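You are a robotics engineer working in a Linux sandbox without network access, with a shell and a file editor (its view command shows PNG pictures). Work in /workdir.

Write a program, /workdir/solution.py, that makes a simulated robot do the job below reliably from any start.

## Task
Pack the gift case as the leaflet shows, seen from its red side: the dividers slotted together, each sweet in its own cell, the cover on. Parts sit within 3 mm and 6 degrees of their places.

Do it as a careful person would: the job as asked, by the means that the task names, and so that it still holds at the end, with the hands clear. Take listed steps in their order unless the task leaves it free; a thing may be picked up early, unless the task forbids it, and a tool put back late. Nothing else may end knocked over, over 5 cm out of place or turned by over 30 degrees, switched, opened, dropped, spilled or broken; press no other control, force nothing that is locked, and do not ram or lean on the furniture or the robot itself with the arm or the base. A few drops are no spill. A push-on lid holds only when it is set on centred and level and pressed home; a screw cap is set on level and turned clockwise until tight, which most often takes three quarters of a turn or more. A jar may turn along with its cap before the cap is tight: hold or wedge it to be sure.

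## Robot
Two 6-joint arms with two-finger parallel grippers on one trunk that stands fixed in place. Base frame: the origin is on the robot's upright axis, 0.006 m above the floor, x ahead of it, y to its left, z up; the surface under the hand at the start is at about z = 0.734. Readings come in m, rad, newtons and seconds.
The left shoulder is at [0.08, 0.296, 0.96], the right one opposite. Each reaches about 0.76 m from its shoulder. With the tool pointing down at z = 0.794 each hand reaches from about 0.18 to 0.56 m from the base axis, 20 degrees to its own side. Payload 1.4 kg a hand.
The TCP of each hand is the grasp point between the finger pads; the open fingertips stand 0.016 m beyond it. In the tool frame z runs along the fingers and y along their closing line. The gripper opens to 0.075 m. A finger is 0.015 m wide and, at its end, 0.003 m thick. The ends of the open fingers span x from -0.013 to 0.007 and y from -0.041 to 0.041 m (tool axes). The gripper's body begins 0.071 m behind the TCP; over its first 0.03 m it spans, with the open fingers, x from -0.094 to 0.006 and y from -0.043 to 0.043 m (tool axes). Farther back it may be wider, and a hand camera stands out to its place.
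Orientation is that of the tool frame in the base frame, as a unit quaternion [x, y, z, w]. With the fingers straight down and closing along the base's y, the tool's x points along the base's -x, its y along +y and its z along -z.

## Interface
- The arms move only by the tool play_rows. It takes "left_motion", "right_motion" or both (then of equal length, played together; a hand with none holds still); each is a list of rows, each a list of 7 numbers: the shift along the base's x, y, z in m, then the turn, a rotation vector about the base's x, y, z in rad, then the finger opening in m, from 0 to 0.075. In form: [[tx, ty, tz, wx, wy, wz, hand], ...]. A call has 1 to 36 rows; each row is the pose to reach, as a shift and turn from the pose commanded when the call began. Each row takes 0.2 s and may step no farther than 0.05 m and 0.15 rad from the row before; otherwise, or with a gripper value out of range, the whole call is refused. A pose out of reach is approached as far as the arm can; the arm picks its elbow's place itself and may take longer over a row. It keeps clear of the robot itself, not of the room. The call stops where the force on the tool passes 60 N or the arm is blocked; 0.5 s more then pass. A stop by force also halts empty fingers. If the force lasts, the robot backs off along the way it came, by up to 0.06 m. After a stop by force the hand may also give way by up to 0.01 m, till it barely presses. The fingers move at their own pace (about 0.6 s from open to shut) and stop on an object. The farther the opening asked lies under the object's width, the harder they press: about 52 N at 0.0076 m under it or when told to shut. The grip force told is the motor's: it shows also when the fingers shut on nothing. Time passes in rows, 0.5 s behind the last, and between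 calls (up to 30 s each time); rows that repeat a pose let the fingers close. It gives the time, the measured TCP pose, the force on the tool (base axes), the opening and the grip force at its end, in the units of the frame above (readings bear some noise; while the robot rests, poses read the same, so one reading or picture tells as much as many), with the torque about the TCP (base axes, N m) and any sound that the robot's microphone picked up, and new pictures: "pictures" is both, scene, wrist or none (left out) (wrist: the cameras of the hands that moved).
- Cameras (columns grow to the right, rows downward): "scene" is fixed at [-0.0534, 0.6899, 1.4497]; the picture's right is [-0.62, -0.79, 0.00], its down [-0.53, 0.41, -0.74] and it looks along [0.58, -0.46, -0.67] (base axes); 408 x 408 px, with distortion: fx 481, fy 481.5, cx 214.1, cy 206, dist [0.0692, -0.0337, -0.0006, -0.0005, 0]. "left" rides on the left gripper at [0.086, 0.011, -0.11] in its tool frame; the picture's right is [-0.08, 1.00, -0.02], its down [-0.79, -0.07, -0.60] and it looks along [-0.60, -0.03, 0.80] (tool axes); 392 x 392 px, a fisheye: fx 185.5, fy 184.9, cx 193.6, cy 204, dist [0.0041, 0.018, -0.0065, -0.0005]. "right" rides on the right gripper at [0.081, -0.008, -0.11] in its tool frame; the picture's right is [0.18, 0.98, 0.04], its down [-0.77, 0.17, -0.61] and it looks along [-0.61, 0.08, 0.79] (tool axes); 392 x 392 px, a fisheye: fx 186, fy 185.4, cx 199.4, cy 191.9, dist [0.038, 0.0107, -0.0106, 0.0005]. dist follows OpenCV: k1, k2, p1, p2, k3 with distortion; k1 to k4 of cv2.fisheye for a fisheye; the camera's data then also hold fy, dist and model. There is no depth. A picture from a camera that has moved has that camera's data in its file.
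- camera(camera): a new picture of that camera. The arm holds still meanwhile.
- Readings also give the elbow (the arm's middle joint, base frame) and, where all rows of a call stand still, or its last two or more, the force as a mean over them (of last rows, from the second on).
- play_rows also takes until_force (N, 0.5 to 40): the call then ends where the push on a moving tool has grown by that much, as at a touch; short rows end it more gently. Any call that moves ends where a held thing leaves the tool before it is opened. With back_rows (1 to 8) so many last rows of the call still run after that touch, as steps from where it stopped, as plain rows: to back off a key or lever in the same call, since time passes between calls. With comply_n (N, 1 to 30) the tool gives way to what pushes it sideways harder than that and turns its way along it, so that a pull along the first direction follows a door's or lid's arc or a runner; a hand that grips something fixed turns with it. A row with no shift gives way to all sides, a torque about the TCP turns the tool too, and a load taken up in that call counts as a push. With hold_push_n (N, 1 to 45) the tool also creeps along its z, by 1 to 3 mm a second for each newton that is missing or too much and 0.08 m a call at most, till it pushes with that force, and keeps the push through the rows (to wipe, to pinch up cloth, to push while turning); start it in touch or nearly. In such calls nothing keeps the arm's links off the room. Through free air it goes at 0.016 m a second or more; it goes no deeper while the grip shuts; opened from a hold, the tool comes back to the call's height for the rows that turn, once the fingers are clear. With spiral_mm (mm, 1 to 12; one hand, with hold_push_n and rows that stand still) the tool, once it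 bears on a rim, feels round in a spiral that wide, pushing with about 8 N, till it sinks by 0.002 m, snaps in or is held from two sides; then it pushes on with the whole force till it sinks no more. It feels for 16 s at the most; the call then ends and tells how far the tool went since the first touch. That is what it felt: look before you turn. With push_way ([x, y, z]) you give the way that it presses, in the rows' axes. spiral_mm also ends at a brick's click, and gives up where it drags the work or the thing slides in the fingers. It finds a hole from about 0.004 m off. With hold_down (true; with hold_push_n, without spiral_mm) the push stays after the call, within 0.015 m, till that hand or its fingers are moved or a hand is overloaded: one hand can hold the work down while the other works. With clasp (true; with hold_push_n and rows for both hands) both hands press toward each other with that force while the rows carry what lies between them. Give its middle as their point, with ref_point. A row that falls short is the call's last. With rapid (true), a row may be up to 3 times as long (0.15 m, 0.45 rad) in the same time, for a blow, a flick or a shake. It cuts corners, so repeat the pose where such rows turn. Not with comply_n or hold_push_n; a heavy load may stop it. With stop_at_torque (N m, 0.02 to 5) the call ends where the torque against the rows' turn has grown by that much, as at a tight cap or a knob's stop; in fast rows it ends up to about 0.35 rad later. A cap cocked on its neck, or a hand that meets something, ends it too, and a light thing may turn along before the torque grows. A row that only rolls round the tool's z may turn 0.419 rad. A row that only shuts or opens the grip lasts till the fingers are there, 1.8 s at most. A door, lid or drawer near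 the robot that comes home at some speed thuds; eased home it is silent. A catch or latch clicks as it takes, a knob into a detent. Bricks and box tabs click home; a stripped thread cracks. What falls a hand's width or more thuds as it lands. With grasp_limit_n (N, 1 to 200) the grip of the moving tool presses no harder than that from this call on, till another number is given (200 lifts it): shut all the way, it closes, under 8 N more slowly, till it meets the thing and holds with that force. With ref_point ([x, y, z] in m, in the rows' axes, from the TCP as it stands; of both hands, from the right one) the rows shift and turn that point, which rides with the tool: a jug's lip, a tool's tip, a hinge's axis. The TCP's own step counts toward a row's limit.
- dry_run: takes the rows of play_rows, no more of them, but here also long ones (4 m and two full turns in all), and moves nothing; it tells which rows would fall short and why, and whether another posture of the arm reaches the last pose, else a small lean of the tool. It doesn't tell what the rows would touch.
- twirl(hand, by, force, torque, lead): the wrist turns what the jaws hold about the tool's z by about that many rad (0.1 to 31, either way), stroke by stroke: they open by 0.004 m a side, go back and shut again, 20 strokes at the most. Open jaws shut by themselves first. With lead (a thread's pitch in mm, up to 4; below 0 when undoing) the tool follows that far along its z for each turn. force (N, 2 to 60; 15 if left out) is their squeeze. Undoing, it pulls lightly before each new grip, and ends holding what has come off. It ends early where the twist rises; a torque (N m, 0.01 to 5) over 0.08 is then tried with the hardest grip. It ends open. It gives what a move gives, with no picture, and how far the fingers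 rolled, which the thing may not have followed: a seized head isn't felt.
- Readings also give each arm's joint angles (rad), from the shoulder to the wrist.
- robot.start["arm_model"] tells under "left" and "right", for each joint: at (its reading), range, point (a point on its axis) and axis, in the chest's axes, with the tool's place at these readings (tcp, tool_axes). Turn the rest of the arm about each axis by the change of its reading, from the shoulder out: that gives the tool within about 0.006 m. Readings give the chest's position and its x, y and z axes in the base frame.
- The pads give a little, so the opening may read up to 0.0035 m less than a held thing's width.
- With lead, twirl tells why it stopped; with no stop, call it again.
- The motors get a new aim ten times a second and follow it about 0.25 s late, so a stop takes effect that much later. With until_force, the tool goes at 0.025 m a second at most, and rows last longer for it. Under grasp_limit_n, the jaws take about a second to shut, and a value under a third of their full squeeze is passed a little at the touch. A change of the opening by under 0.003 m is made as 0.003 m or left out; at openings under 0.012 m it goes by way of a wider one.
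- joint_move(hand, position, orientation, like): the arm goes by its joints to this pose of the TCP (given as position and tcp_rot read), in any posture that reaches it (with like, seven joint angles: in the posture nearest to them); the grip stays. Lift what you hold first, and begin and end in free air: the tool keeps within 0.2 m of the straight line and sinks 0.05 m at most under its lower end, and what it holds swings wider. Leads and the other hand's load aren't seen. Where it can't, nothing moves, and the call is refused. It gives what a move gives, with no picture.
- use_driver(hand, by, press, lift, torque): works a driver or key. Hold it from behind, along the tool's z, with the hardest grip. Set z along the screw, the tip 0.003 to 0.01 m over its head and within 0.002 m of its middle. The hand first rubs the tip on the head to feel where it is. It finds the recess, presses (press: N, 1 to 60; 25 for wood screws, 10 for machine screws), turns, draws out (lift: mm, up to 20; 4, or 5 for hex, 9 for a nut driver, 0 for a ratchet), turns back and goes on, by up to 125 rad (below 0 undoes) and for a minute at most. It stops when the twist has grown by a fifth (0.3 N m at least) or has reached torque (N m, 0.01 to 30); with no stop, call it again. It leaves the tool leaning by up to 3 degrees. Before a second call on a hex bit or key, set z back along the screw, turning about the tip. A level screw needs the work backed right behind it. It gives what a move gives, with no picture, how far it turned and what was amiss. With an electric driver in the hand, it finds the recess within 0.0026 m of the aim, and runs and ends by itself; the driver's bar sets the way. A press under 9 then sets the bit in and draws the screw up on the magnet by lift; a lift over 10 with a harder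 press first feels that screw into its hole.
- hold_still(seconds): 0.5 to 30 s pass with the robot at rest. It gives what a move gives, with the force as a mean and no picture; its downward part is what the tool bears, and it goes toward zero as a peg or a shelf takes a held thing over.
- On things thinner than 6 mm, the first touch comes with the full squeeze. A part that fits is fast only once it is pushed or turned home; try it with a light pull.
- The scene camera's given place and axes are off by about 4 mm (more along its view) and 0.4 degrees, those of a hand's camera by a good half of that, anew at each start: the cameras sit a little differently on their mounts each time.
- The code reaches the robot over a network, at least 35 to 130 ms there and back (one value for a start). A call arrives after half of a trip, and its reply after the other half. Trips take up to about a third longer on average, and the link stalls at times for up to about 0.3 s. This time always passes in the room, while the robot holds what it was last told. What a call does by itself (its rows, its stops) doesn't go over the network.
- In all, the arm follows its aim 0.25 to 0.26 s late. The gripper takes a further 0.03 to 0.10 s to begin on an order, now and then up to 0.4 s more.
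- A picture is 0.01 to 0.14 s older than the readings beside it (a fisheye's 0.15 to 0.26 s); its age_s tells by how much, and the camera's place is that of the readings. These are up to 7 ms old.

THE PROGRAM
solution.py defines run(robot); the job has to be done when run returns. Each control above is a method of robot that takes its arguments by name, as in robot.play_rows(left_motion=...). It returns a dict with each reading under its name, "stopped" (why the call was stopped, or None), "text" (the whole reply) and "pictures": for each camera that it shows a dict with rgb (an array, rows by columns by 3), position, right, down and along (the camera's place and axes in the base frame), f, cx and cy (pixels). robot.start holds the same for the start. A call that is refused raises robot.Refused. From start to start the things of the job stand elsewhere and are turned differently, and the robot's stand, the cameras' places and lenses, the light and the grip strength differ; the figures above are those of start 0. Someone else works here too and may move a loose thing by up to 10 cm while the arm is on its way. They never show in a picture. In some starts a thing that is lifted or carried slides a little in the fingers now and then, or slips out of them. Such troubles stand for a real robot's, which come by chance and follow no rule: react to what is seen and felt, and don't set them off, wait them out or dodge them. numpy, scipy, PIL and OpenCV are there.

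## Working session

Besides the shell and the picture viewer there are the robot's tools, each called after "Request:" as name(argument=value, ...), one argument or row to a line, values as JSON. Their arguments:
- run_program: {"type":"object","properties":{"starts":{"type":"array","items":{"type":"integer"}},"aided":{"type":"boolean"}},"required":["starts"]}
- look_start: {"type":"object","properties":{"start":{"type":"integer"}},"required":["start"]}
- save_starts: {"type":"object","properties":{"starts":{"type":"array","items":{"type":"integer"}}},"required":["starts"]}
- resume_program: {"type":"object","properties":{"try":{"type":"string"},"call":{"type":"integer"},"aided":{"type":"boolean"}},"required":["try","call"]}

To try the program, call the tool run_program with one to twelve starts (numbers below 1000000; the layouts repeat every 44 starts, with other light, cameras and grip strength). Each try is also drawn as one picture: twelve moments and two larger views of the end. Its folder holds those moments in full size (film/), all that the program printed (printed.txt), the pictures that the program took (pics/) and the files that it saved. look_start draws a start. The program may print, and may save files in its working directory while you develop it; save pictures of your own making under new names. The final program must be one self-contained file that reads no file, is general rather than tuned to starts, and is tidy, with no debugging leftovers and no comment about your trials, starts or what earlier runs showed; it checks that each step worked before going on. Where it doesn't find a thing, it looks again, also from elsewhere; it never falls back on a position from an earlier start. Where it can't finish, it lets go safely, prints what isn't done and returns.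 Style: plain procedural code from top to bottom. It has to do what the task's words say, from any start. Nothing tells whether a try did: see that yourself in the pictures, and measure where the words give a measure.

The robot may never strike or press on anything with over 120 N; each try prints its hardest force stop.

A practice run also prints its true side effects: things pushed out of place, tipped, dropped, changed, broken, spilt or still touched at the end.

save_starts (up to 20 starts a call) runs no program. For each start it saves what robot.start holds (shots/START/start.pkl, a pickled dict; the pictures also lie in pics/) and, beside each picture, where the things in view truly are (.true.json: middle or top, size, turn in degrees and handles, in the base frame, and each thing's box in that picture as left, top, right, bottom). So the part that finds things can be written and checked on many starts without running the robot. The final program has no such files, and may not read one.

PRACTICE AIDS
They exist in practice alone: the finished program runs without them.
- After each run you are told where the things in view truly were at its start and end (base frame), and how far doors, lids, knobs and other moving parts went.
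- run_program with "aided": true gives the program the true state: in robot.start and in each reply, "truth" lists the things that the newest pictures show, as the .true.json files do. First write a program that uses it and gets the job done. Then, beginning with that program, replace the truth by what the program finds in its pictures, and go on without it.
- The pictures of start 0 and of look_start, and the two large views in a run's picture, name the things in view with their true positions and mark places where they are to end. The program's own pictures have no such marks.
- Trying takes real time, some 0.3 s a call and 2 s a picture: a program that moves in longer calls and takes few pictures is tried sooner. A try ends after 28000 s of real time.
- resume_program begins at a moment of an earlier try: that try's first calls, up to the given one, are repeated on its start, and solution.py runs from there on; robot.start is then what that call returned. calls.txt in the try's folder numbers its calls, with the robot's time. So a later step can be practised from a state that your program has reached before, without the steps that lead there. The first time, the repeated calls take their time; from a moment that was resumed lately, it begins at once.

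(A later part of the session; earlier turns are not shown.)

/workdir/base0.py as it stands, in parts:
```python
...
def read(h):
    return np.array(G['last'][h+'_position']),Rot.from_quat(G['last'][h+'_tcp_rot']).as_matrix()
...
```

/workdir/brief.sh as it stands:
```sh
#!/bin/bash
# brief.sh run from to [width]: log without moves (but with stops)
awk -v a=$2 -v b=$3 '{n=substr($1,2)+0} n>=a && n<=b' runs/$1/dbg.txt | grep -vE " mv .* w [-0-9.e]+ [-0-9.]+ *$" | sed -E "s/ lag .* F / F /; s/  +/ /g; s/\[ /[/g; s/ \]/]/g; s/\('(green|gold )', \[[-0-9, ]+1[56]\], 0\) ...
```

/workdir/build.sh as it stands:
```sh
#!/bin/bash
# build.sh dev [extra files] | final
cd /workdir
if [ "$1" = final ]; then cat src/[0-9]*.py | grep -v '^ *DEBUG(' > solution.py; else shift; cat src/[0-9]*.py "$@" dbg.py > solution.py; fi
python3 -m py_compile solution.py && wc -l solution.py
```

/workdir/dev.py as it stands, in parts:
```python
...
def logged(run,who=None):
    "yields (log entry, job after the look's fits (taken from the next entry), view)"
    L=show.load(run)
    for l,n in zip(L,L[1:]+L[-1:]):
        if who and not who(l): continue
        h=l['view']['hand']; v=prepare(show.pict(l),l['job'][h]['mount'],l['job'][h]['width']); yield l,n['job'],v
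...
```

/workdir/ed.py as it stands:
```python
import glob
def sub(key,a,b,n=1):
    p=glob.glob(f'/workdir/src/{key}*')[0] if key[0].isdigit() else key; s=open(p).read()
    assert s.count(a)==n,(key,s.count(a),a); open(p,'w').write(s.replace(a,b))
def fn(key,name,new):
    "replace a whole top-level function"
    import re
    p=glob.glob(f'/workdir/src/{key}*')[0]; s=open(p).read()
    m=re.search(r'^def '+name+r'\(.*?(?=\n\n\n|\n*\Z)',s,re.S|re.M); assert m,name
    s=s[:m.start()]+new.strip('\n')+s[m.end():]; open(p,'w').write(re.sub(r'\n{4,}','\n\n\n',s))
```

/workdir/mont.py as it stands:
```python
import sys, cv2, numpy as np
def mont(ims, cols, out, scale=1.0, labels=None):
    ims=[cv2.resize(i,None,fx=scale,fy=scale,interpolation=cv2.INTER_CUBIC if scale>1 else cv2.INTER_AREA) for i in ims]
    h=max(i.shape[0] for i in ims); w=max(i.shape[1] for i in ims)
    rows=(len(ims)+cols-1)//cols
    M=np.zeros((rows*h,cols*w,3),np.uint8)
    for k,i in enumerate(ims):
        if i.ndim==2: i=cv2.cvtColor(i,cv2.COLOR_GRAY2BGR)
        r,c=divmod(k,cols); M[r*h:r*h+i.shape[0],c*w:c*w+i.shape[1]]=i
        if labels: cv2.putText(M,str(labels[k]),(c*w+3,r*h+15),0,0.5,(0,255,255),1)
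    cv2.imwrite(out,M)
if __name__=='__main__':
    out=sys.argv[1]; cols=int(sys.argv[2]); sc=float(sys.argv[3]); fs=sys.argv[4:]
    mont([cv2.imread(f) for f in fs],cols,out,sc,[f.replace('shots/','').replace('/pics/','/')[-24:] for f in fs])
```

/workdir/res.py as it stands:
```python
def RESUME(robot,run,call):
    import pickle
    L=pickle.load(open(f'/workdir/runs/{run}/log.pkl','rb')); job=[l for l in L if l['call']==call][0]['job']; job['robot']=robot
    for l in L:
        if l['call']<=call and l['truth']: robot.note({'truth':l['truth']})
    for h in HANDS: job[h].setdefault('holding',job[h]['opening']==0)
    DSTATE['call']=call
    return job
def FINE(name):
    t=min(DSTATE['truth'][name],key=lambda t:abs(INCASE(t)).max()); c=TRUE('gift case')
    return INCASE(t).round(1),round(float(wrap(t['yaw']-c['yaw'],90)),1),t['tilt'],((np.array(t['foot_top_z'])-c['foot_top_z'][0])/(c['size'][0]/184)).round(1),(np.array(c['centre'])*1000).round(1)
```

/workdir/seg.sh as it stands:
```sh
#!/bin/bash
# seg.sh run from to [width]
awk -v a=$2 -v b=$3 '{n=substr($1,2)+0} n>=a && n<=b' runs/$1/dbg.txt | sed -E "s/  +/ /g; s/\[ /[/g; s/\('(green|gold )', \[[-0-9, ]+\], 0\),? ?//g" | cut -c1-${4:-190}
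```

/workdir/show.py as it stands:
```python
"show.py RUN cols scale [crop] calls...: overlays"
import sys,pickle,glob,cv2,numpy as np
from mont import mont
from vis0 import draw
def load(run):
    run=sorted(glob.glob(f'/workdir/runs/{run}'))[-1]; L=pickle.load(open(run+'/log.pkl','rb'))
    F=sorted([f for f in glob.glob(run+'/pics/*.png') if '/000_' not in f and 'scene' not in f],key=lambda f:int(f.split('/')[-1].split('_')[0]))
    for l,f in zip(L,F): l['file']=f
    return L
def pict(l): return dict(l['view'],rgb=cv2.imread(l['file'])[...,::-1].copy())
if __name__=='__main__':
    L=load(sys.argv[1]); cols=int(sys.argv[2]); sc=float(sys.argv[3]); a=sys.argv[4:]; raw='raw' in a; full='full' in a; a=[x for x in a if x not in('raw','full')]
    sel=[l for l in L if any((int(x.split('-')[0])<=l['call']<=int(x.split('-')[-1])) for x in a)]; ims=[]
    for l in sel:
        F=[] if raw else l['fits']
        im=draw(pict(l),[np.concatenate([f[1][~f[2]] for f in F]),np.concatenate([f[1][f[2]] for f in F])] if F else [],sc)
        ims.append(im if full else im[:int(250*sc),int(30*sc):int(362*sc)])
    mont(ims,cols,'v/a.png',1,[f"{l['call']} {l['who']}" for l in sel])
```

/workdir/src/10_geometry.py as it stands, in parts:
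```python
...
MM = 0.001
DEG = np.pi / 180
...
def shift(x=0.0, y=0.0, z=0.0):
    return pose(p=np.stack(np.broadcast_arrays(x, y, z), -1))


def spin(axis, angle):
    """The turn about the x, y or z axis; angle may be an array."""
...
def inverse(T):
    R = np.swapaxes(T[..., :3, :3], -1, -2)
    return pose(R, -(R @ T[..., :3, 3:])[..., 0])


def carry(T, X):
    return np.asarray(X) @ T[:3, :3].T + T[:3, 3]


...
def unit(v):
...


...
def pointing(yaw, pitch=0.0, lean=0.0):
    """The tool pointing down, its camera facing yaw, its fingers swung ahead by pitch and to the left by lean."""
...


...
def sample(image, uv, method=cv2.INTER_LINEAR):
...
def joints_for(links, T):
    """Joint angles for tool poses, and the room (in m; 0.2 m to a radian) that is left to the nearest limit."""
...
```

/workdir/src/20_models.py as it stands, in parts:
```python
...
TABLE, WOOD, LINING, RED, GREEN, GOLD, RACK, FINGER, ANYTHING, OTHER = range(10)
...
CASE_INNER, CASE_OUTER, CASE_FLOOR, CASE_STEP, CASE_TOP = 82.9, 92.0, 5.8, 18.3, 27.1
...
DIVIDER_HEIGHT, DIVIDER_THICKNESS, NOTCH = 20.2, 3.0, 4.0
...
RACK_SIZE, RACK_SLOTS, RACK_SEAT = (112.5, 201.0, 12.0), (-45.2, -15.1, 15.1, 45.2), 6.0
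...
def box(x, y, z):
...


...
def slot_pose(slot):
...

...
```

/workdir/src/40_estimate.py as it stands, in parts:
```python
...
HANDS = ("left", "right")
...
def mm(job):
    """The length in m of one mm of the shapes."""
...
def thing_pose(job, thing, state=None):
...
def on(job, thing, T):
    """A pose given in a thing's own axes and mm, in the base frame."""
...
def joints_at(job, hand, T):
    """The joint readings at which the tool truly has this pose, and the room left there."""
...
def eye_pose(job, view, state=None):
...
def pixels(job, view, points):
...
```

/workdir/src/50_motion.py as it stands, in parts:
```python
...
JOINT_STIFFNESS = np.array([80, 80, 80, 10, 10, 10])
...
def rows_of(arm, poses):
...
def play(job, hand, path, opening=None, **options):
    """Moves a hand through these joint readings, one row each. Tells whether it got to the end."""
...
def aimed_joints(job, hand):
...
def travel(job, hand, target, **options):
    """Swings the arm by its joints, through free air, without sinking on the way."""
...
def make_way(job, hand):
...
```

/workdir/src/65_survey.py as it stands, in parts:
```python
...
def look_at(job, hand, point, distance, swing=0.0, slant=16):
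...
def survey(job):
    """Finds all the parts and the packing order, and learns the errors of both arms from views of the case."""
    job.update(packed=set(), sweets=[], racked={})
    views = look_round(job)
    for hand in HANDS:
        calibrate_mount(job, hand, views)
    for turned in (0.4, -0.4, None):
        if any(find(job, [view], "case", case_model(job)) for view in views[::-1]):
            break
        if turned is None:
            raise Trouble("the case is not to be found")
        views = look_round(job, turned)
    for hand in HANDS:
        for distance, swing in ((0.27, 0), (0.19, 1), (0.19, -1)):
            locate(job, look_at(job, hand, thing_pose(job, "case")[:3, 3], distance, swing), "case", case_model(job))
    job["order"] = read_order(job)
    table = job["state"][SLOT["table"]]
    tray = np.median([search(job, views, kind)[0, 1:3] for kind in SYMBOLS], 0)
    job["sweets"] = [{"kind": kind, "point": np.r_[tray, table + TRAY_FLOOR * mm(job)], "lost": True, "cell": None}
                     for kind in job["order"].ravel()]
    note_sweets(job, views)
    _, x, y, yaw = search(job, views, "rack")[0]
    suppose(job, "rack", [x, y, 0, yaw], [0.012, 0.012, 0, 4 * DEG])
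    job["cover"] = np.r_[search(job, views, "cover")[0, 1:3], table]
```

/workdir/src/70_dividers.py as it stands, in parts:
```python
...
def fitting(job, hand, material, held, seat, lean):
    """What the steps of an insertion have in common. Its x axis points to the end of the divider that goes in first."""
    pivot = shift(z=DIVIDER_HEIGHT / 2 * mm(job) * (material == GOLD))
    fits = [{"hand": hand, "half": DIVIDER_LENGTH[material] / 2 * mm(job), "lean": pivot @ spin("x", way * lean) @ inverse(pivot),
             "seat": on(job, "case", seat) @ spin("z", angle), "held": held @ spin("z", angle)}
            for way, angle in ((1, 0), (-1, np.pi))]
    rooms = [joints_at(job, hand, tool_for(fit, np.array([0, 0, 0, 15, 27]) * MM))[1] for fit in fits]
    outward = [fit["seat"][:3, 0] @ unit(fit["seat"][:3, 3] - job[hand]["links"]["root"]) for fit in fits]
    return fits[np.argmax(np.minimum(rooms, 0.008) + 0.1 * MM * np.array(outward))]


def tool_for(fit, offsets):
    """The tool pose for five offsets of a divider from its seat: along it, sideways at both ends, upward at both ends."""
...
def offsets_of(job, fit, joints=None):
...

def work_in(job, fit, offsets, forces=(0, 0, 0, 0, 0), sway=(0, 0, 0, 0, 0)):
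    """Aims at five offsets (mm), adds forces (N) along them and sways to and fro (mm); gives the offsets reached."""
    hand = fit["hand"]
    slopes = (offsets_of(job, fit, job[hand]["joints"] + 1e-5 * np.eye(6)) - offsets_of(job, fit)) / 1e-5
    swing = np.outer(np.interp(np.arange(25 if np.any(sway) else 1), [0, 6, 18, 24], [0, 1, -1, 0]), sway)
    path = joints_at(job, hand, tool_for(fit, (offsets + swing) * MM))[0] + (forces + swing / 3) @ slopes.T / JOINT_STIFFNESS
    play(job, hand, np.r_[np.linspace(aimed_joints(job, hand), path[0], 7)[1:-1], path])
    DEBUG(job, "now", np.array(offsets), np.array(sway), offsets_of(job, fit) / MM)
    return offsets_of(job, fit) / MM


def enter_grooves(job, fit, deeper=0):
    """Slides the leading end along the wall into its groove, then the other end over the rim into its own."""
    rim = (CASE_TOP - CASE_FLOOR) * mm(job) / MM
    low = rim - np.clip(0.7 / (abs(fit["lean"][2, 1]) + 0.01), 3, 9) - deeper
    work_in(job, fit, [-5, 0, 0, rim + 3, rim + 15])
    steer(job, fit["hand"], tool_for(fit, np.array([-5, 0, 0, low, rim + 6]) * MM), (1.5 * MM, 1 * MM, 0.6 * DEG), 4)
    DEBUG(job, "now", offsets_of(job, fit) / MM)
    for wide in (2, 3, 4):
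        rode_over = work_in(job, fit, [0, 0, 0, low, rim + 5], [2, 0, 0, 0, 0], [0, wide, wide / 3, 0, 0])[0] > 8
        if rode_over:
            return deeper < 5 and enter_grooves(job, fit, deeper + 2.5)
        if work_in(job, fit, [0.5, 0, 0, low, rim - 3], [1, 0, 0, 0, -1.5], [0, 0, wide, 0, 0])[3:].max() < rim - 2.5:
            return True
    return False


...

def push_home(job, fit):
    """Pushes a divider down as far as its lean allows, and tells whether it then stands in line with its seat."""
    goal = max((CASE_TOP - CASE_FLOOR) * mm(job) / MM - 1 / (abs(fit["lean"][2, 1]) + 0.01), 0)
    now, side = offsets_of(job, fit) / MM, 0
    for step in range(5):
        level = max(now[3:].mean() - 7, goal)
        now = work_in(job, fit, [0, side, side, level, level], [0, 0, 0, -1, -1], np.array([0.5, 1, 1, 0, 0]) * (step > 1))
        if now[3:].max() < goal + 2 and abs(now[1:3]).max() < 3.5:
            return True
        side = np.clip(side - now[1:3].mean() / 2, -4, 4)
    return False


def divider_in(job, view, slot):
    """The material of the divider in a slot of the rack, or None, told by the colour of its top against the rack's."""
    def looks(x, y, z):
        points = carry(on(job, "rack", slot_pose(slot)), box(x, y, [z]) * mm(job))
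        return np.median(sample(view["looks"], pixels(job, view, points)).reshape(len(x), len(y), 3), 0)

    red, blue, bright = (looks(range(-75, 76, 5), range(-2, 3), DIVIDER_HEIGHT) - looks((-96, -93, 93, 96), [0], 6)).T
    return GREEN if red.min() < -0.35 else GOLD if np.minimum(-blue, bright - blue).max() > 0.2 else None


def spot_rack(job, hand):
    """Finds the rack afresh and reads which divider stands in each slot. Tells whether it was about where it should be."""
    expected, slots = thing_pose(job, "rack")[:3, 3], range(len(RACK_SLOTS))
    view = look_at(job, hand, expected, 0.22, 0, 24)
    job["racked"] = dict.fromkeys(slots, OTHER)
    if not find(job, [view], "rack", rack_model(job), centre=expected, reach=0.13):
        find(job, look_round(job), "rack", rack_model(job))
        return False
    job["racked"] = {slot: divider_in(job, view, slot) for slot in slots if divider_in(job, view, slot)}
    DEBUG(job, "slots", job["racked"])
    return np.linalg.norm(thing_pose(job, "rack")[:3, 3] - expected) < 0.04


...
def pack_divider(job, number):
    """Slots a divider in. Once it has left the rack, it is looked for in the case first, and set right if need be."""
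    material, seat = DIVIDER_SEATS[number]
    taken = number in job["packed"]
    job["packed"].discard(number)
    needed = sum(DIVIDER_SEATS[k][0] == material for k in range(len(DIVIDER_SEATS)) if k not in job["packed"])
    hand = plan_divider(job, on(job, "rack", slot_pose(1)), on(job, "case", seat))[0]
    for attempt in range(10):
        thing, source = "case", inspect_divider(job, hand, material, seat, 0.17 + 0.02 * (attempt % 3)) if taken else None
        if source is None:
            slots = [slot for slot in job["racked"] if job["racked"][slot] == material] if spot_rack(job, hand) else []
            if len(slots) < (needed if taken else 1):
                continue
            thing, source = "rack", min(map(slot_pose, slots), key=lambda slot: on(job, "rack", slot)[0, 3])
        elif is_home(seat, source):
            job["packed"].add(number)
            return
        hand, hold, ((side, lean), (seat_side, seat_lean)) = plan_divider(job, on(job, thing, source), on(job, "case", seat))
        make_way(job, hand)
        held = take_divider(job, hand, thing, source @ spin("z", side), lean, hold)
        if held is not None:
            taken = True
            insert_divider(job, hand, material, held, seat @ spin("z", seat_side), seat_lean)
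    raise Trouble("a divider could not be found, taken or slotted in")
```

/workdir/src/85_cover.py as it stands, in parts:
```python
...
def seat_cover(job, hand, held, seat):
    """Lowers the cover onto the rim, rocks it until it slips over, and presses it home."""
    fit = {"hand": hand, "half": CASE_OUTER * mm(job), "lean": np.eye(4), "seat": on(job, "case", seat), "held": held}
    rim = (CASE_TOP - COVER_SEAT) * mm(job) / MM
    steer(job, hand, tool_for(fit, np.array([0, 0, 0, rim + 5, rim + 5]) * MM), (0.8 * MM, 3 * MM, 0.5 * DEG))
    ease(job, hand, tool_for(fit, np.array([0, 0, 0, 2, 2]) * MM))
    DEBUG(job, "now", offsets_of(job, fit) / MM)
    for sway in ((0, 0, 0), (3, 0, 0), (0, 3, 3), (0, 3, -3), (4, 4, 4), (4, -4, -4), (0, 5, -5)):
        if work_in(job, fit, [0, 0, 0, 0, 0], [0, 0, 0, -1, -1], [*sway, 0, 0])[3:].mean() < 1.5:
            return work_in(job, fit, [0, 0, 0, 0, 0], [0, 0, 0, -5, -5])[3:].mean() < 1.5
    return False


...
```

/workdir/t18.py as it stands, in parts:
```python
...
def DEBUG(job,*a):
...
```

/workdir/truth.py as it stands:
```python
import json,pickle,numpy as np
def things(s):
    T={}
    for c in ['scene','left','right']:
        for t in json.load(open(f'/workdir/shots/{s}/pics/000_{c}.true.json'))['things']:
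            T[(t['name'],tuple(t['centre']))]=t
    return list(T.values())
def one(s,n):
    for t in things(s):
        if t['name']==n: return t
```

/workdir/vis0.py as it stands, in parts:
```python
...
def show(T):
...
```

Request:
resume_program(
  try="017_start20",
  call=45,
  aided=true,
)

```text
start 20: the program ran to its end; ended at 168 s after 43 calls; force stops 0; side effects: sweet long is still touched; picture: runs/018_start20/film.png
truly, at the start (base frame, m): green divider middle [0.353, -0.297, 0.745], turned -89.0 degrees; gold divider middle [0.409, -0.296, 0.745], turned -89.0 degrees; green divider middle [0.381, -0.296, 0.745], turned -89.0 degrees; gold divider middle [0.437, -0.295, 0.745], turned -89.0 degrees; beehive sweet middle [0.554, 0.279, 0.749], turned -80.0 degrees; punch cake middle [0.497, 0.173, 0.747], turned 172.0 degrees; jam biscuit middle [0.402, 0.307, 0.745], turned -15.0 degrees; rum ball middle [0.546, 0.204, 0.748], turned 143.0 degrees; marzipan dome middle [0.456, 0.315, 0.748], turned 38.0 degrees; punch cake middle [0.452, 0.236, 0.747], turned -47.0 degrees; jam biscuit middle [0.395, 0.198, 0.745], turned 105.0 degrees; rum ball middle [0.391, 0.246, 0.748], turned -149.0 degrees; beehive sweet middle [0.45, 0.165, 0.749], turned -13.0 degrees; clear cover middle [0.553, -0.323, 0.752], turned -92.0 degrees; gift case middle [0.466, -0.061, 0.743], turned -90.0 degrees; divider rack middle [0.395, -0.296, 0.736], turned -89.0 degrees
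truly, at the end (base frame, m): green divider middle [0.48, -0.064, 0.764], turned -90.0 degrees; gold divider middle [0.409, -0.296, 0.745], turned -89.0 degrees; green divider middle [0.381, -0.296, 0.745], turned -89.0 degrees; gold divider middle [0.437, -0.296, 0.745], turned -89.0 degrees; beehive sweet middle [0.554, 0.279, 0.749], turned -80.0 degrees; punch cake middle [0.497, 0.173, 0.747], turned 172.0 degrees; jam biscuit middle [0.402, 0.307, 0.745], turned -15.0 degrees; rum ball middle [0.546, 0.204, 0.748], turned 143.0 degrees; marzipan dome middle [0.456, 0.315, 0.748], turned 38.0 degrees; punch cake middle [0.452, 0.236, 0.747], turned -47.0 degrees; jam biscuit middle [0.395, 0.198, 0.745], turned 105.0 degrees; rum ball middle [0.391, 0.246, 0.748], turned -149.0 degrees; beehive sweet middle [0.45, 0.165, 0.749], turned -13.0 degrees; clear cover middle [0.553, -0.323, 0.752], turned -92.0 degrees; gift case middle [0.466, -0.06, 0.743], turned -90.0 degrees; divider rack middle [0.395, -0.296, 0.736], turned -89.0 degrees
 -90.0, 'tilt': 0, 'foot_top_z': [0.776, 0.795]}, {'name': 'green divider', 'centre': [0.381, -0.296, 0.745], 'size': [0.158, 0.003, 0.019], 'yaw': -89.0, 'tilt': 0, 'foot_top_z': [0.736, 0.755]}, {'name': 'gift case', 'centre': [0.466, -0.061, 0.743], 'size': [0.171, 0.171, 0.025], 'yaw': -90.0, 'tilt': 0, 'foot_top_z': [0.73, 0.756]}]
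steer [-5, 10, 10, 23.8, 29.8] [-4.8  9.4  9.7 23.1 29.5] [17.2 -7.5 45.2] 0.0 3 [31.2 59.2] [466. -61. 743.]
steer [-5, 10, 10, 10.8, 25.8] [-5.4 10.1 10.  10.6 25.9] [17.2 -6.5 36.6] 0.0 6 [18.3 56. ] [466. -61. 743.]
F 0 [-1.3  8.9  8.5 12.5 27.5] [18.3 -1.1 37.7] 0.0 6 [19.4 56. ] [466. -61. 743.]
F 0.5 [-0.3  9.9  9.9 10.9 26.2] [17.2 -1.1 36.6] 0.0 6 [18.3 54.9] [466. -60. 743.]
F 1 [ 0.4 10.1 10.  10.  24.6] [17.2 -1.1 35.5] 0.0 6 [17.2 53.8] [466. -60. 743.]
F 2 [ 0.9 10.3 10.5 11.7 26.3] [17.2 -1.1 36.6] 0.0 6 [18.3 56. ] [466. -60. 743.]
F 3 [ 1.4  9.7  9.5 11.4 25.6] [17.2 -1.1 36.6] 0.0 6 [18.3 54.9] [466. -60. 743.]
steer [-5, 10, 10, 10.8, 25.8] [-2.2 10.7 10.3 10.4 23.5] [16.1 -4.3 35.5] 0.0 5 [18.3 53.8] [466. -60. 743.]
steer [-5, 10, 10, 23.8, 29.8] [-4.6 10.3 10.7 23.4 28.8] [15.1 -8.6 45.2] 0.0 2 [32.3 59.2] [466. -60. 743.]
steer [-5, 0, 0, 23.8, 29.8] [-4.5  0.6  0.  24.  29.8] [26.9 -6.5 46.3] 0.0 2 [33.4 60.3] [466. -60. 743.]
steer [-5, 0, 0, 10.8, 25.8] [-4.5 -0.  -0.  12.  26.5] [28.  -4.3 37.7] 1.0 6 [19.4 56. ] [466. -60. 743.]
F 0 [-2.2 -1.3 -1.  12.8 27.6] [30.1 -1.1 37.7] 0.0 6 [19.4 56. ] [466. -60. 743.]
F 0.5 [-2.3 -0.5 -0.3 10.  25.2] [29.1 -2.2 34.4] 0.0 6 [15.1 52.7] [466. -60. 743.]
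F 1 [-2.1 -0.3 -0.1 10.  25.5] [29.1 -1.1 34.4] 0.0 6 [16.1 53.8] [466. -60. 743.]
F 2 [-1.4 -0.4 -0.1 10.2 24.7] [29.1 -1.1 34.4] 0.0 6 [16.1 52.7] [466. -60. 743.]
F 3 [-1.1 -0.4  0.3 10.5 25. ] [29.1 -1.1 34.4] 0.0 6 [16.1 53.8] [466. -60. 743.]
steer [-5, 0, 0, 10.8, 25.8] [ 1.4 -0.8 -2.1 13.1 25.4] [30.1  1.1 36.6] 1.0 5 [19.4 53.8] [466. -60. 743.]
steer [-5, 0, 0, 23.8, 29.8] [-5.4 -0.1  0.3 24.4 29.8] [26.9 -7.5 46.3] 0.0 2 [33.4 60.3] [466. -60. 743.]
steer [0, 10, 10, 22.8, 22.8] [-0.1  9.7  9.9 22.9 22.8] [16.1 -4.3 43. ] 0.0 0 [32.3 52.7] [466. -60. 743.]
down 0 [-0.   9.5  9.6 19.8 19.4] [17.2 -3.2 39.8] 0.0 1 [29.1 49.5] [466. -60. 743.]
down 0.5 [-0.7 10.6 10.8 17.8 17.7] [16.1 -4.3 37.7] 0.0 0 [26.9 47.3] [466. -60. 743.]
down 1 [-0.9 10.8 10.9 17.7 17.8] [15.1 -4.3 37.7] 0.0 0 [26.9 47.3] [466. -60. 743.]
down 2 [-1.1 11.  11.4 17.5 17.5] [15.1 -4.3 36.6] 0.0 0 [26.9 47.3] [466. -60. 743.]
```

```bash
cd /workdir && cat > x2.py <<'EOF'
def run(robot):
    job=RESUME(robot,'017_start20',57)
    for c in ('right','scene'):
        r=robot.camera(camera=c); print([(t['name'],t['centre'],t['yaw'],t['tilt'],t['foot_top_z']) for t in r['truth'] if 'green' in t['name'] or 'case' in t['name']])
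EOF
./build.sh dev x.py res.py x2.py
```

```text
1739 solution.py
```

Request:
resume_program(
  try="017_start20",
  call=71,
  aided=true,
)

```text
start 20: the program ran to its end; ended at 225 s after 2 calls; force stops 0; side effects: sweet long is still touched; picture: runs/019_start20/film.png
truly, at the start (base frame, m): green divider middle [0.353, -0.297, 0.745], turned -89.0 degrees; gold divider middle [0.409, -0.296, 0.745], turned -89.0 degrees; green divider middle [0.381, -0.296, 0.745], turned -89.0 degrees; gold divider middle [0.437, -0.295, 0.745], turned -89.0 degrees; beehive sweet middle [0.554, 0.279, 0.749], turned -80.0 degrees; punch cake middle [0.497, 0.173, 0.747], turned 172.0 degrees; jam biscuit middle [0.402, 0.307, 0.745], turned -15.0 degrees; rum ball middle [0.546, 0.204, 0.748], turned 143.0 degrees; marzipan dome middle [0.456, 0.315, 0.748], turned 38.0 degrees; punch cake middle [0.452, 0.236, 0.747], turned -47.0 degrees; jam biscuit middle [0.395, 0.198, 0.745], turned 105.0 degrees; rum ball middle [0.391, 0.246, 0.748], turned -149.0 degrees; beehive sweet middle [0.45, 0.165, 0.749], turned -13.0 degrees; clear cover middle [0.553, -0.323, 0.752], turned -92.0 degrees; gift case middle [0.466, -0.061, 0.743], turned -90.0 degrees; divider rack middle [0.395, -0.296, 0.736], turned -89.0 degrees
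truly, at the end (base frame, m): green divider middle [0.496, -0.059, 0.752], turned -90.0 degrees; green divider middle [0.381, -0.296, 0.745], turned -89.0 degrees; gold divider middle [0.437, -0.296, 0.745], turned -89.0 degrees; beehive sweet middle [0.554, 0.279, 0.749], turned -80.0 degrees; punch cake middle [0.497, 0.173, 0.747], turned 172.0 degrees; jam biscuit middle [0.402, 0.307, 0.745], turned -15.0 degrees; rum ball middle [0.546, 0.204, 0.748], turned 143.0 degrees; marzipan dome middle [0.456, 0.315, 0.748], turned 38.0 degrees; punch cake middle [0.452, 0.236, 0.747], turned -47.0 degrees; jam biscuit middle [0.395, 0.198, 0.745], turned 105.0 degrees; rum ball middle [0.391, 0.246, 0.748], turned -149.0 degrees; beehive sweet middle [0.45, 0.165, 0.749], turned -13.0 degrees; clear cover middle [0.553, -0.323, 0.752], turned -92.0 degrees; gift case middle [0.465, -0.061, 0.743], turned -90.0 degrees; divider rack middle [0.395, -0.296, 0.736], turned -89.0 degrees; sweets tray middle [0.467, 0.241, 0.735], turned -99.0 degrees
[('green divider', [0.496, -0.059, 0.752], -90.0, 3, [0.741, 0.762]), ('green divider', [0.381, -0.296, 0.745], -89.0, 0, [0.736, 0.755]), ('gift case', [0.465, -0.061, 0.743], -90.0, 0, [0.73, 0.756])]
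[('green divider', [0.496, -0.059, 0.752], -90.0, 3, [0.741, 0.762]), ('green divider', [0.381, -0.296, 0.745], -89.0, 0, [0.736, 0.755]), ('gift case', [0.465, -0.061, 0.743], -90.0, 0, [0.73, 0.756])]
```

```bash
cd /workdir && cat > t21.py <<'EOF'
exec(open('dev.py').read())
R={GREEN:[],GOLD:[],None:[]}
for run in sys.argv[1:]:
    run=run.replace('runs/',''); L=show.load(run); n=0
    for l,job,v in logged(run,lambda l:l['who']=='look_at' and l['fits'] and l['fits'][0][0]=='rack'):
        n+=1
        if n>5: break
        for slot in range(4):
            def looks(x, y, z):
                points = carry(on(job, "rack", slot_pose(slot)), box(x, y, [z]) * mm(job))
                return np.median(sample(v["looks"], pixels(job, v, points)).reshape(len(x), len(y), 3), 0)
            k=[t for t in l['truth'] if t['name']=='divider rack'][0]; p=np.array(k['centre'])+on(job,'rack',slot_pose(slot))[:3,3]-thing_pose(job,'rack')[:3,3]
            t=[t['name'] for t in l['truth'] if t['name'].endswith('divider') and np.linalg.norm((t['centre']-p)[:2])<0.008]
            tr={'green divider':GREEN,'gold divider':GOLD}[t[0]] if t else None
            red, blue, bright = (looks(range(-75, 76, 5), range(-2, 3), DIVIDER_HEIGHT) - looks((-96, -93, 93, 96), [0], 6)).T
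            eye=carry(inverse(on(job,'rack',slot_pose(slot))),eye_pose(job,v)[:3,3])
            R[tr].append((round(float(np.minimum(-blue,bright-blue).max()),2),round(float(red.min()),2),run,l['call'],slot,round(np.degrees(np.arctan2(eye[1],eye[2]))),(-blue).round(2),bright.round(2)))
for k in R:
    a=sorted(R[k],key=lambda r:r[:5]); print(k,len(a),np.percentile([r[0] for r in a],[0,10,50,90,100]),np.percentile([r[1] for r in a],[0,10,50,90,100]))
    if k!=GREEN:
        for r in (a[:6] if k else a[-4:]): print('  ',*r)
EOF
python3 t21.py runs/01[67]_*; python3 show.py 017_start36 2 1.5 137 139 >/dev/null
```

```text
4 40 [-0.57  -0.461 -0.29   0.081  0.16 ] [-1.21  -1.043 -0.695 -0.54  -0.2  ]
5 93 [-0.59   0.13   0.34   0.618  0.81 ] [-0.2  -0.14 -0.07  0.    0.05]
   -0.59 -0.2 016_start36 95 3 46 [-0.67 -0.67 -0.66 -0.64 -0.59] [0.11 0.1  0.1  0.09 0.09]
   -0.3 0.04 017_start9 94 2 31 [0.16 0.13 0.1  0.08 0.07] [-0.5  -0.46 -0.42 -0.39 -0.37]
   -0.25 0.05 017_start0 94 2 34 [0.38 0.24 0.16 0.11 0.08] [-0.65 -0.52 -0.44 -0.38 -0.33]
   -0.24 -0.06 017_start0 94 3 41 [-0.24 -0.24 -0.24 -0.25 -0.24] [0.13 0.12 0.11 0.1  0.09]
   -0.15 -0.15 017_start36 108 3 47 [-0.5  -0.43 -0.35 -0.25 -0.15] [0.13 0.15 0.18 0.23 0.23]
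   -0.12 -0.07 017_start9 94 3 37 [-0.07 -0.07 -0.07 -0.07 -0.07] [-0.05 -0.05 -0.07 -0.07 -0.08]
None 79 [-0.12 -0.06 -0.03  0.01  0.05] [-0.03 -0.01  0.    0.02  0.06]
   0.03 -0.0 017_start0 125 2 31 [0.05 0.04 0.03 0.02 0.01] [-0.05 -0.03 -0.    0.02  0.03]
   0.05 -0.0 016_start25 97 1 20 [ 0.05  0.03  0.02  0.   -0.01] [0.   0.04 0.07 0.11 0.13]
   0.05 -0.0 017_start25 95 1 20 [ 0.05  0.04  0.02  0.   -0.02] [0.01 0.04 0.07 0.11 0.13]
   0.05 0.05 017_start36 108 1 33 [0.36 0.32 0.29 0.24 0.2 ] [-0.31 -0.27 -0.24 -0.21 -0.16]
```

View /workdir/v/a.png

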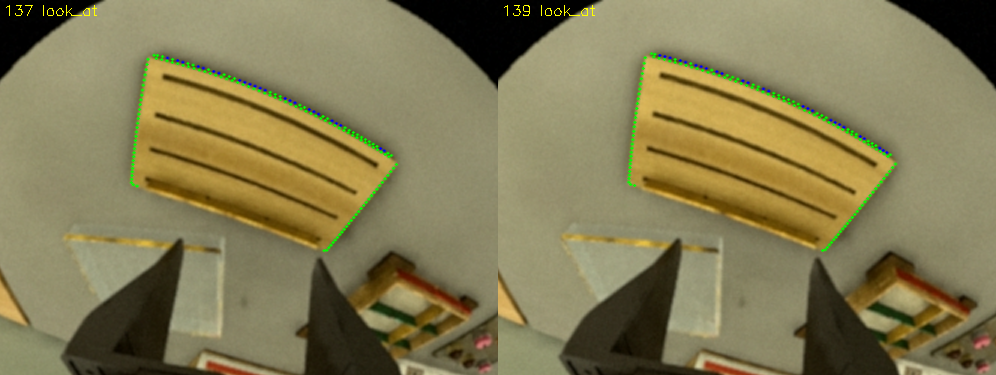

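```bash
cd /workdir && python3 - <<'EOF'
s=open('t21.py').read()
s=s.replace("            R[tr].append((round(float(np.minimum(-blue,bright-blue).max()),2),round(float(red.min()),2),","            pr=looks(range(-75,76,5),range(-5,6),6)[:,2]; line=min(pr[0],pr[-1])-pr[4:7].min(); face=looks(range(-75,76,5),[0],15)[0,0]-looks((-96, -93, 93, 96), [0], 6)[0,0]\n            R[tr].append((round(float(np.minimum(-blue,bright-blue).max()),2),round(float(line),2),").replace(",(-blue).round(2),bright.round(2)))",",round(float(red.min()),2),round(float(face),2)))")
s=s[:s.index('    if k!=GREEN')]+'''    if k==GOLD: print([(r[0],r[1],r[5]) for r in a if r[0]<0.25])
    if k==None: print(sorted((r[1],r[5]) for r in a)[:8])
    print('red',np.percentile([min(r[6:8]) for r in a],[0,5,50,95,100]))
'''
open('t21.py','w').write(s)
EOF
python3 t21.py runs/01[467]_*
```

```text
4 52 [-0.57  -0.46  -0.31   0.077  0.16 ] [0.08  0.384 0.98  1.199 1.36 ]
red [-1.28  -1.194 -0.82  -0.572 -0.24 ]
5 124 [-0.59   0.16   0.425  0.637  0.81 ] [-0.58  -0.027  0.1    0.342  0.76 ]
[(-0.59, 0.27, 46), (-0.3, 0.01, 31), (-0.25, 0.15, 34), (-0.24, -0.58, 41), (-0.15, 0.11, 47), (-0.12, -0.55, 37), (-0.06, 0.15, 48), (-0.03, 0.21, 36), (0.05, 0.15, 46), (0.13, 0.11, 38), (0.13, 0.24, 40), (0.15, 0.13, 47), (0.16, -0.02, 33), (0.16, 0.02, 34), (0.16, 0.08, 34), (0.16, 0.11, 34), (0.17, 0.02, 33), (0.17, 0.12, 34), (0.19, 0.02, 34), (0.19, 0.1, 33), (0.2, 0.09, 33), (0.2, 0.18, 28), (0.22, 0.02, 31), (0.22, 0.04, 33), (0.22, 0.04, 33), (0.22, 0.09, 38), (0.22, 0.14, 33), (0.23, 0.01, 33)]
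red [-0.2   -0.16  -0.07   0.018  0.05 ]
None 104 [-0.12 -0.06 -0.03  0.01  0.05] [-0.2    0.422  0.84   1.127  1.41 ]
[(-0.2, 7), (-0.14, 18), (-0.11, 27), (-0.09, 24), (0.02, 15), (0.02, 19), (0.22, 8), (0.24, 31)]
red [-0.03 -0.02  0.    0.02  0.04]
```

```bash
cd /workdir && cat > e1.py <<'EOF'
from ed import *
fn('70','divider_in','''
def divider_in(job, view, slot):
    """The material of the divider in a slot of the rack, or None: its top shows, or it hides the slot's dark line."""
    def looks(y, z, x=range(-75, 76, 5)):
        points = carry(place, box(x, y, [z]) * mm(job))
        return np.median(sample(view["looks"], pixels(job, view, points)).reshape(len(x), len(y), 3), 0)

    place = on(job, "rack", slot_pose(slot))
    red, blue, bright = (looks(range(-3, 4), DIVIDER_HEIGHT) - looks([0], RACK_SEAT, (-96, -93, 93, 96))).T
    slanting = abs(unit(carry(inverse(place), eye_pose(job, view)[:3, 3])[1:])[0]) > 0.45
    hidden = slanting and looks((-5, 5), RACK_SEAT)[:, 2].min() - looks((-1, 0, 1), RACK_SEAT)[:, 2].min() < 0.35
    return GREEN if red.min() < -0.33 else GOLD if hidden or np.minimum(-blue, bright - blue).max() > 0.15 else None
''')
sub('70','def spot_rack(job, hand):','def spot_rack(job, hand, swing):')
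sub('70','look_at(job, hand, expected, 0.22, 0, 24)','look_at(job, hand, expected, 0.22, swing, 24)')
sub('70','''            slots = [slot for slot in job["racked"] if job["racked"][slot] == material] if spot_rack(job, hand) else []
            if len(slots) < (needed if taken else 1):
                continue
            thing, source = "rack", min(map(slot_pose, slots), key=lambda slot: on(job, "rack", slot)[0, 3])
''','''            spotted = spot_rack(job, hand, (0, 0.6, -0.6)[attempt % 3])
            slots = [slot for slot in job["racked"] if spotted and job["racked"][slot] == material]
            if len(slots) < (needed if taken else 1):
                continue
            job["visited"].append(min(slots, key=job["visited"].count))
            thing, source = "rack", slot_pose(job["visited"][-1])
''')
sub('65','job.update(packed=set(), sweets=[], racked={})','job.update(packed=set(), sweets=[], racked={}, visited=[])')
fn('70','work_in','''
def work_in(job, fit, offsets, forces=(0, 0, 0, 0, 0), sway=(0, 0, 0, 0, 0)):
    """Aims at five offsets (mm), adds forces (N) along them and sways to and fro (mm); gives the offsets reached.

    Where friction leaves the part out of line, a sideways force is built up until it is in line again.
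    """
    hand = fit["hand"]
    slopes = (offsets_of(job, fit, job[hand]["joints"] + 1e-5 * np.eye(6)) - offsets_of(job, fit)) / 1e-5
    swing = np.outer(np.interp(np.arange(25 if np.any(sway) else 1), [0, 6, 18, 24], [0, 1, -1, 0]), sway)
    for run_up in (7, 3, 3, 3, 3, 3):
        pushes = forces + swing / 3 + fit["trim"] * np.array([0, 1, 1, 0, 0])
        path = joints_at(job, hand, tool_for(fit, (offsets + swing) * MM))[0] + pushes @ slopes.T / JOINT_STIFFNESS
        play(job, hand, np.r_[np.linspace(aimed_joints(job, hand), path[0], run_up)[1:-1], path])
        now, swing = offsets_of(job, fit) / MM, swing[:1]
        DEBUG(job, "now" if abs(now[1:3].mean()) < 1.8 else "  off", np.array(offsets), np.array(sway), fit["trim"], now)
        if abs(now[1:3].mean()) < 1.8:
            break
        fit["trim"] = np.clip(fit["trim"] - 0.06 * now[1:3].mean(), -2.5, 2.5)
    return now
''')
sub('70','''"held": held @ spin("z", angle)}''','''"held": held @ spin("z", angle), "trim": 0.0}''')
sub('85','''"held": held}''','''"held": held, "trim": 0.0}''')
sub('70','''    for wide in (2, 3, 4):
        rode_over = work_in(job, fit, [0, 0, 0, low, rim + 5], [2, 0, 0, 0, 0], [0, wide, wide / 3, 0, 0])[0] > 8
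''','''    for wide in (1.8, 2.4, 3):
        rode_over = work_in(job, fit, [0, 0, 0, low, rim + 5], [1.4, 0, 0, 0, 0], [0, wide, wide / 3, 0, 0])[0] > 7.5
''')
sub('70','''[1, 0, 0, 0, -1.5], [0, 0, wide, 0, 0]''','''[0.8, 0, 0, 0, -1], [0, 0, wide, 0, 0]''')
fn('70','push_home','''
def push_home(job, fit):
    """Pushes a divider down as far as its lean allows, and tells whether it then stands in line with its seat."""
    goal = max((CASE_TOP - CASE_FLOOR) * mm(job) / MM - 1 / (abs(fit["lean"][2, 1]) + 0.01), 0)
    now = offsets_of(job, fit) / MM
    for wide in (0, 0, 1, 1, 2, 3):
        level = max(now[3:].mean() - 7, goal)
        now = work_in(job, fit, [0, 0, 0, level, level], [0, 0, 0, -1, -1], [wide / 2, wide, wide, 0, 0])
        if now[3:].max() < goal + 2 and abs(now[1:3]).max() < 3.5:
            return True
    return False
''')
EOF
python3 e1.py; ./brief.sh 017_start0 200 290 | grep -v "sweet 1[1-4]" | cut -c1-150 | head -50
```

```text
[200] now [0.04 -0.3 2.1 -0.1 0.0 -0.1]
[205] fit case 0.71 703 [0.0 -0.5 0.2 -0.1 -0.3 0.1]
[205] fit item 0.92 50 [0.0 0.0 0.5 -0. -0. -0.0]
[205] result (2, 1) 11 [54.4 1.3 5.8] 2.09 ('punch', [54.8, 1.6, 18.8], 0)
[205] plan left 3.215 [28. -39.29 -39.2] [0. 0. 0.]
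[208] fit case 0.63 750 [-0.8 1.3 -0.5 0.3 0.0 0.2]
[208] fit item 0.97 36 [-1.0 0.4 0.9 0. -0.0 0.]
[211] fit case 0.59 717 [0.0 0.6 -0.0 0.0 -0.0 0.1]
[211] fit item 0.95 22 [0.3 -0.3 0.0 -0. -0. 0.]
[214] grasp [-0.33 0.8] 0.441
[220] fit held 0.91 11 [-0.4 -0.0 0.0 0. -0. 0.]
[220] fit case 0.61 701 [0.3 0.6 0.1 0.0 -0.1 0.1]
[228] now [-0.12 -0.4 2.3 -0.0 0.0 -0.0]
[233] fit case 0.68 688 [0.6 -1.1 0.2 -0.3 -0.3 0.0]
[233] fit item 0.92 52 [1.0 0.3 0.1 0.0 -0.0 -0.]
[233] result (2, 1) 11 [56.5 -0.5 5.8] 0.4944 ('punch', [56.7, -0.7, 18.8], 0)
[235] sweet 10 0.7937 [-1.9 0.]
[235] sweet 10 0.8267 [-8.78 3.5]
[235] fit item 1 64 [1.16 2.1 4.2 0.0 -0.0 -0.0]
[235] result (2, 0) 10 [-229.5 352.2 4.2] 391.8 ('beehi', [-224.1, 348.4, 18.8], 0)
[235] plan left 1.07 [24. 20.8 -39.1] [0. 0. 0.]
[238] fit item 1 69 [-0.45 -0.7 2.0 0.0 -0.0 -0.]
[241] fit item 1 69 [-1.71 -0.5 1.8 0.0 0.0 0.0]
[247] sweet 10 0.8258 [0. -1.9]
[247] sweet 10 0.7707 [1.02 -2.2]
[247] fit item 0.84 67 [0.5 0.7 2.1 0.0 -0.0 -0.0]
[247] result (2, 0) 10 [-228.9 350.7 4.1] 390.4 ('beehi', [-224.1, 348.4, 18.8], 0)
[247] plan left 1.062 [24. 20.82 -39.1] [0. 0. 0.]
[250] fit item 1 70 [-0.94 -0.1 1.9 0.0 -0.0 0.]
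[253] fit item 1 71 [-2.65 -0.8 0.5 0.0 -0.0 0.]
[259] sweet 10 0.8153 [-1.9 -1.9]
[259] sweet 10 0.7747 [0.61 -1.3]
[259] fit item 0.98 63 [1.4 2.1 2.5 0.0 -0.0 -0.0]
[259] result (2, 0) 10 [-229.3 350.8 4.2] 390.7 ('beehi', [-224.1, 348.4, 18.8], 0)
[259] plan left 1.062 [24. 20.85 -39.1] [0. 0. 0.]
[262] fit item 0.99 70 [-1.3 -0.1 2.4 0.0 -0.0 -0.]
[265] fit item 0.93 70 [-1.0 -0.2 0.8 0.1 0.0 -0.0]
[271] sweet 10 0.7864 [-1.9 -1.9]
[271] sweet 10 0.8285 [-2.58 1.6]
[271] fit item 1 62 [0.93 1.9 3.7 0.0 -0.0 -0.0]
[271] result (2, 0) 10 [-230. 350.7 4.2] 391.1 ('beehi', [-224.1, 348.4, 18.8], 0)
[271] plan left 1.062 [24. 20.88 -39.1] [0. 0. 0.]
[274] fit item 0.97 68 [-0.8 -0.2 1.7 0.0 -0.0 -0.0]
[277] fit item 0.99 68 [-0.9 -0.3 1.0 0.0 -0.0 -0.0]
[283] sweet 10 0.8401 [-1.9 -1.9]
[283] sweet 10 0.8085 [1.07 -2.1]
[283] fit item 0.99 71 [1.7 1.3 4.0 0.0 -0.0 -0.0]
[283] result (2, 0) 10 [-230. 350. 4.3] 390.6 ('beehi', [-224.1, 348.4, 18.8], 0)
[283] plan left 1.061 [24. 20.91 -39.0] [0. 0. 0.]
[286] fit item 1 70 [-0.82 0.2 1.9 0.0 -0.0 0.]
```

```bash
cd /workdir && ./seg.sh 017_start0 235 244 170 | grep -v "sweet 1"; python3 - <<'EOF'
exec(open('dev.py').read())
L=show.load('017_start0')
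for l in L:
    if l['call'] in (235,238,241,247,250,253,259):
        j=l['job']; print(l['call'],(j['state'][46:50]*1000).round(1),(np.sqrt(np.diag(j['doubt']))[46:49]*1000).round(1),j['state'][36:38],(j['state'][:3]*1000).round(1),np.degrees(j['state'][3:18]).round(2))
print([t for t in L[-1]['truth'] if t['name'][:3] in('bee','swe')])
EOF
python3 show.py 017_start0 3 1 235 238 241 >/dev/null
```

```text
[235] fit item 1 64 [1.16 2.17 4.21 0.04 -0.04 -0.05]
[235] result (2, 0) 10 [-229.5 352.2 4.2] 391.8 ('beehi', [-224.1, 348.4, 18.8], 0)
[235] plan left 1.07 [24. 20.81 -39.19] [0. 0. 0.]
[236] mv l travel<take_sweet [290.1 398.1 818. ] lag [-0. 0.4 0.4] [-1 3 -7 9 2 2] F [1.0, 0.8, 0.1] w 0.0451 0.1 
[237] mv l glide<take_sweet [290.7 398.4 795.8] lag [0.8 0.5 7.5] [1 -32 -12 40 2 1] F [0.0, -0.2, 1.0] w 0.0451 0 
[238] fit item 1 69 [-0.45 -0.75 2.08 0.03 -0.05 -0. ]
[239] mv l steer<take_sweet [290.2 398.4 795.5] lag [-0.1 0.9 12.7] [-3 -57 -19 75 1 0] F [0.1, 0.0, 0.7] w 0.0451 0 
[240] mv l ease<take_sweet [290.2 398.4 795.5] lag [-0.1 1.1 32.1] [-3 -153 -44 195 1 -1] F [-0.4, 0.7, 0.3] w 0.0451 0.1 
[241] fit item 1 69 [-1.71 -0.56 1.85 0.01 0.02 0.01]
[242] mv l let_go<take_sweet [290.3 398.4 795.4] lag [0. 0. 0.] [0 0 0 0 0 0] F [0.2, 0.5, 0.2] w 0.0451 0.1 
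[243] mv l grip<let_go [290.3 398.4 795.4] lag [0. 0. 0.] [0 0 0 0 0 0] F [-0.3, -0.6, 0.6] w 0.0451 0.1 
[244] mv l glide<rise [288.3 397.4 841.3] lag [-2.1 -1. -4.3] [0 9 11 -11 0 0] F [0.3, -0.4, -1.5] w 0.0451 0.1 
235 [600.3  93.2   5.5   0. ] [1.4 1.4 0. ] [0.952 0.732] [11.6  2.8  0.7] [ 0.34 -0.48 -0.08 -0.11  0.45  0.59  1.39 -1.1  -0.74  0.12  0.    0.    0.01  0.05 -0.01]
238 [295.2 399.6   4.    0. ] [1.8 1.6 1. ] [0.952 0.732] [11.5  2.2  0.7] [ 0.33 -0.49 -0.05 -0.15  0.43  0.63  1.39 -1.1  -0.75  0.04  0.    0.01  0.01  0.03 -0.  ]
241 [295.4 399.3   4.4   0. ] [1.8 1.6 0.9] [0.952 0.732] [11.7  2.2  0.6] [ 0.32 -0.51 -0.05 -0.14  0.39  0.66  1.42 -1.1  -0.75  0.02  0.01  0.04  0.04  0.07 -0.01]
247 [295.3 399.2   4.5   0. ] [1.8 1.6 0.9] [0.952 0.732] [11.8  2.3  0.6] [ 0.32 -0.52 -0.06 -0.14  0.37  0.67  1.43 -1.1  -0.74 -0.12  0.    0.01  0.01 -0.05 -0.  ]
250 [295.8 398.3   3.9   0. ] [1.7 1.5 1. ] [0.952 0.732] [11.7  2.1  0.6] [ 0.31 -0.52 -0.05 -0.15  0.37  0.68  1.43 -1.1  -0.75  0.09  0.    0.01  0.01 -0.05 -0.  ]
253 [295.9 398.3   4.2   0. ] [1.7 1.4 0.9] [0.952 0.732] [11.9  2.1  0.6] [ 0.3  -0.54 -0.05 -0.15  0.35  0.71  1.44 -1.1  -0.75  0.12  0.01  0.03  0.04 -0.05  0.  ]
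259 [295.7 398.2   4.    0. ] [1.7 1.4 0.9] [0.952 0.732] [11.9  2.1  0.7] [ 0.3  -0.54 -0.05 -0.14  0.38  0.69  1.44 -1.1  -0.74 -0.12  0.    0.    0.   -0.05  0.  ]
[{'name': 'beehive sweet', 'centre': [0.296, 0.398, 0.752], 'size': [0.034, 0.034, 0.029], 'yaw': 42.0, 'tilt': 0, 'foot_top_z': [0.738, 0.767]}, {'name': 'beehive sweet', 'centre': [0.402, 0.335, 0.752], 'size': [0.034, 0.034, 0.029], 'yaw': 142.0, 'tilt': 0, 'foot_top_z': [0.738, 0.767]}, {'name': 'sweets tray', 'centre': [0.389, 0.344, 0.738], 'size': [0.223, 0.223, 0.008], 'yaw': -82.0, 'tilt': 0, 'foot_top_z': [0.734, 0.742]}]
```

View /workdir/v/a.png

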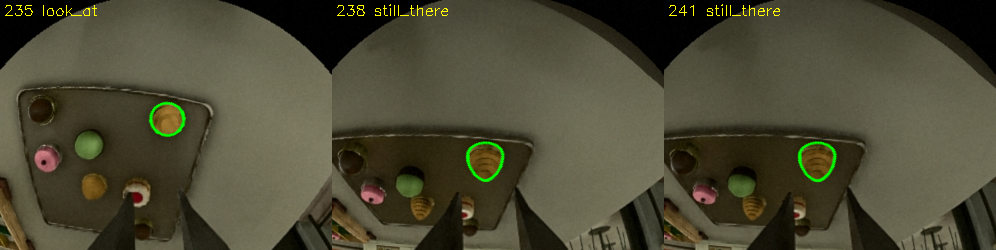

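```bash
cd /workdir && cat > x2.py <<'EOF'
def run(robot):
    job=RESUME(robot,'017_start0',238); hand='left'; arm=job[hand]
    r=robot.play_rows(left_motion=[[0,0,-0.01,0,0,0,0.045],[0,0,-0.02,0,0,0,0.045]]); print([l[:200] for l in r['text'].split('\n') if not l.startswith(('right','truth','chest','left_'))],r['stopped'],[k for k in r if not k.startswith(('left','right'))])
    arm['aim']=shift(z=-0.02)@arm['aim']
    print(arm['links'])
    r=robot.dry_run(left_motion=[[0,0,-0.02,0,0,0,0.045]]); print(r['text'][:600])
    for hand in HANDS:
      arm=job[hand]; make_way(job,hand); s=arm['links']['side']
      for az in ((-25,0,30,60) if hand=='left' else (0,)):
        for pitch in (0,24,45):
            P=lambda d:shift(*arm['links']['root'][:2],0.82)@spin('z',s*az*DEG)@shift(d)@pointing(0,pitch*DEG)
            if pitch==0: travel(job,hand,P(0.4))
            out=[]
            for dz in (0,-0.065):
                lo,hi=0.1,0.4
                for _ in range(6):
                    d=(lo+hi)/2; t=robot.dry_run(**{hand+'_motion':rows_of(arm,(shift(z=dz)@P(d))[None])})['text']
                    if 'short' in t and 'no row' not in t.lower(): lo=d; why=t
                    else: hi=d
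                q,room=joints_for(arm['links'],shift(z=dz)@P(hi)); out+=[round(hi,3),q[1:4],round(float(room),3)]
            print(hand,az,pitch,*out)
    print(why[:300],t[:200])
EOF
./build.sh dev x.py res.py x2.py
```

```text
1770 solution.py
```

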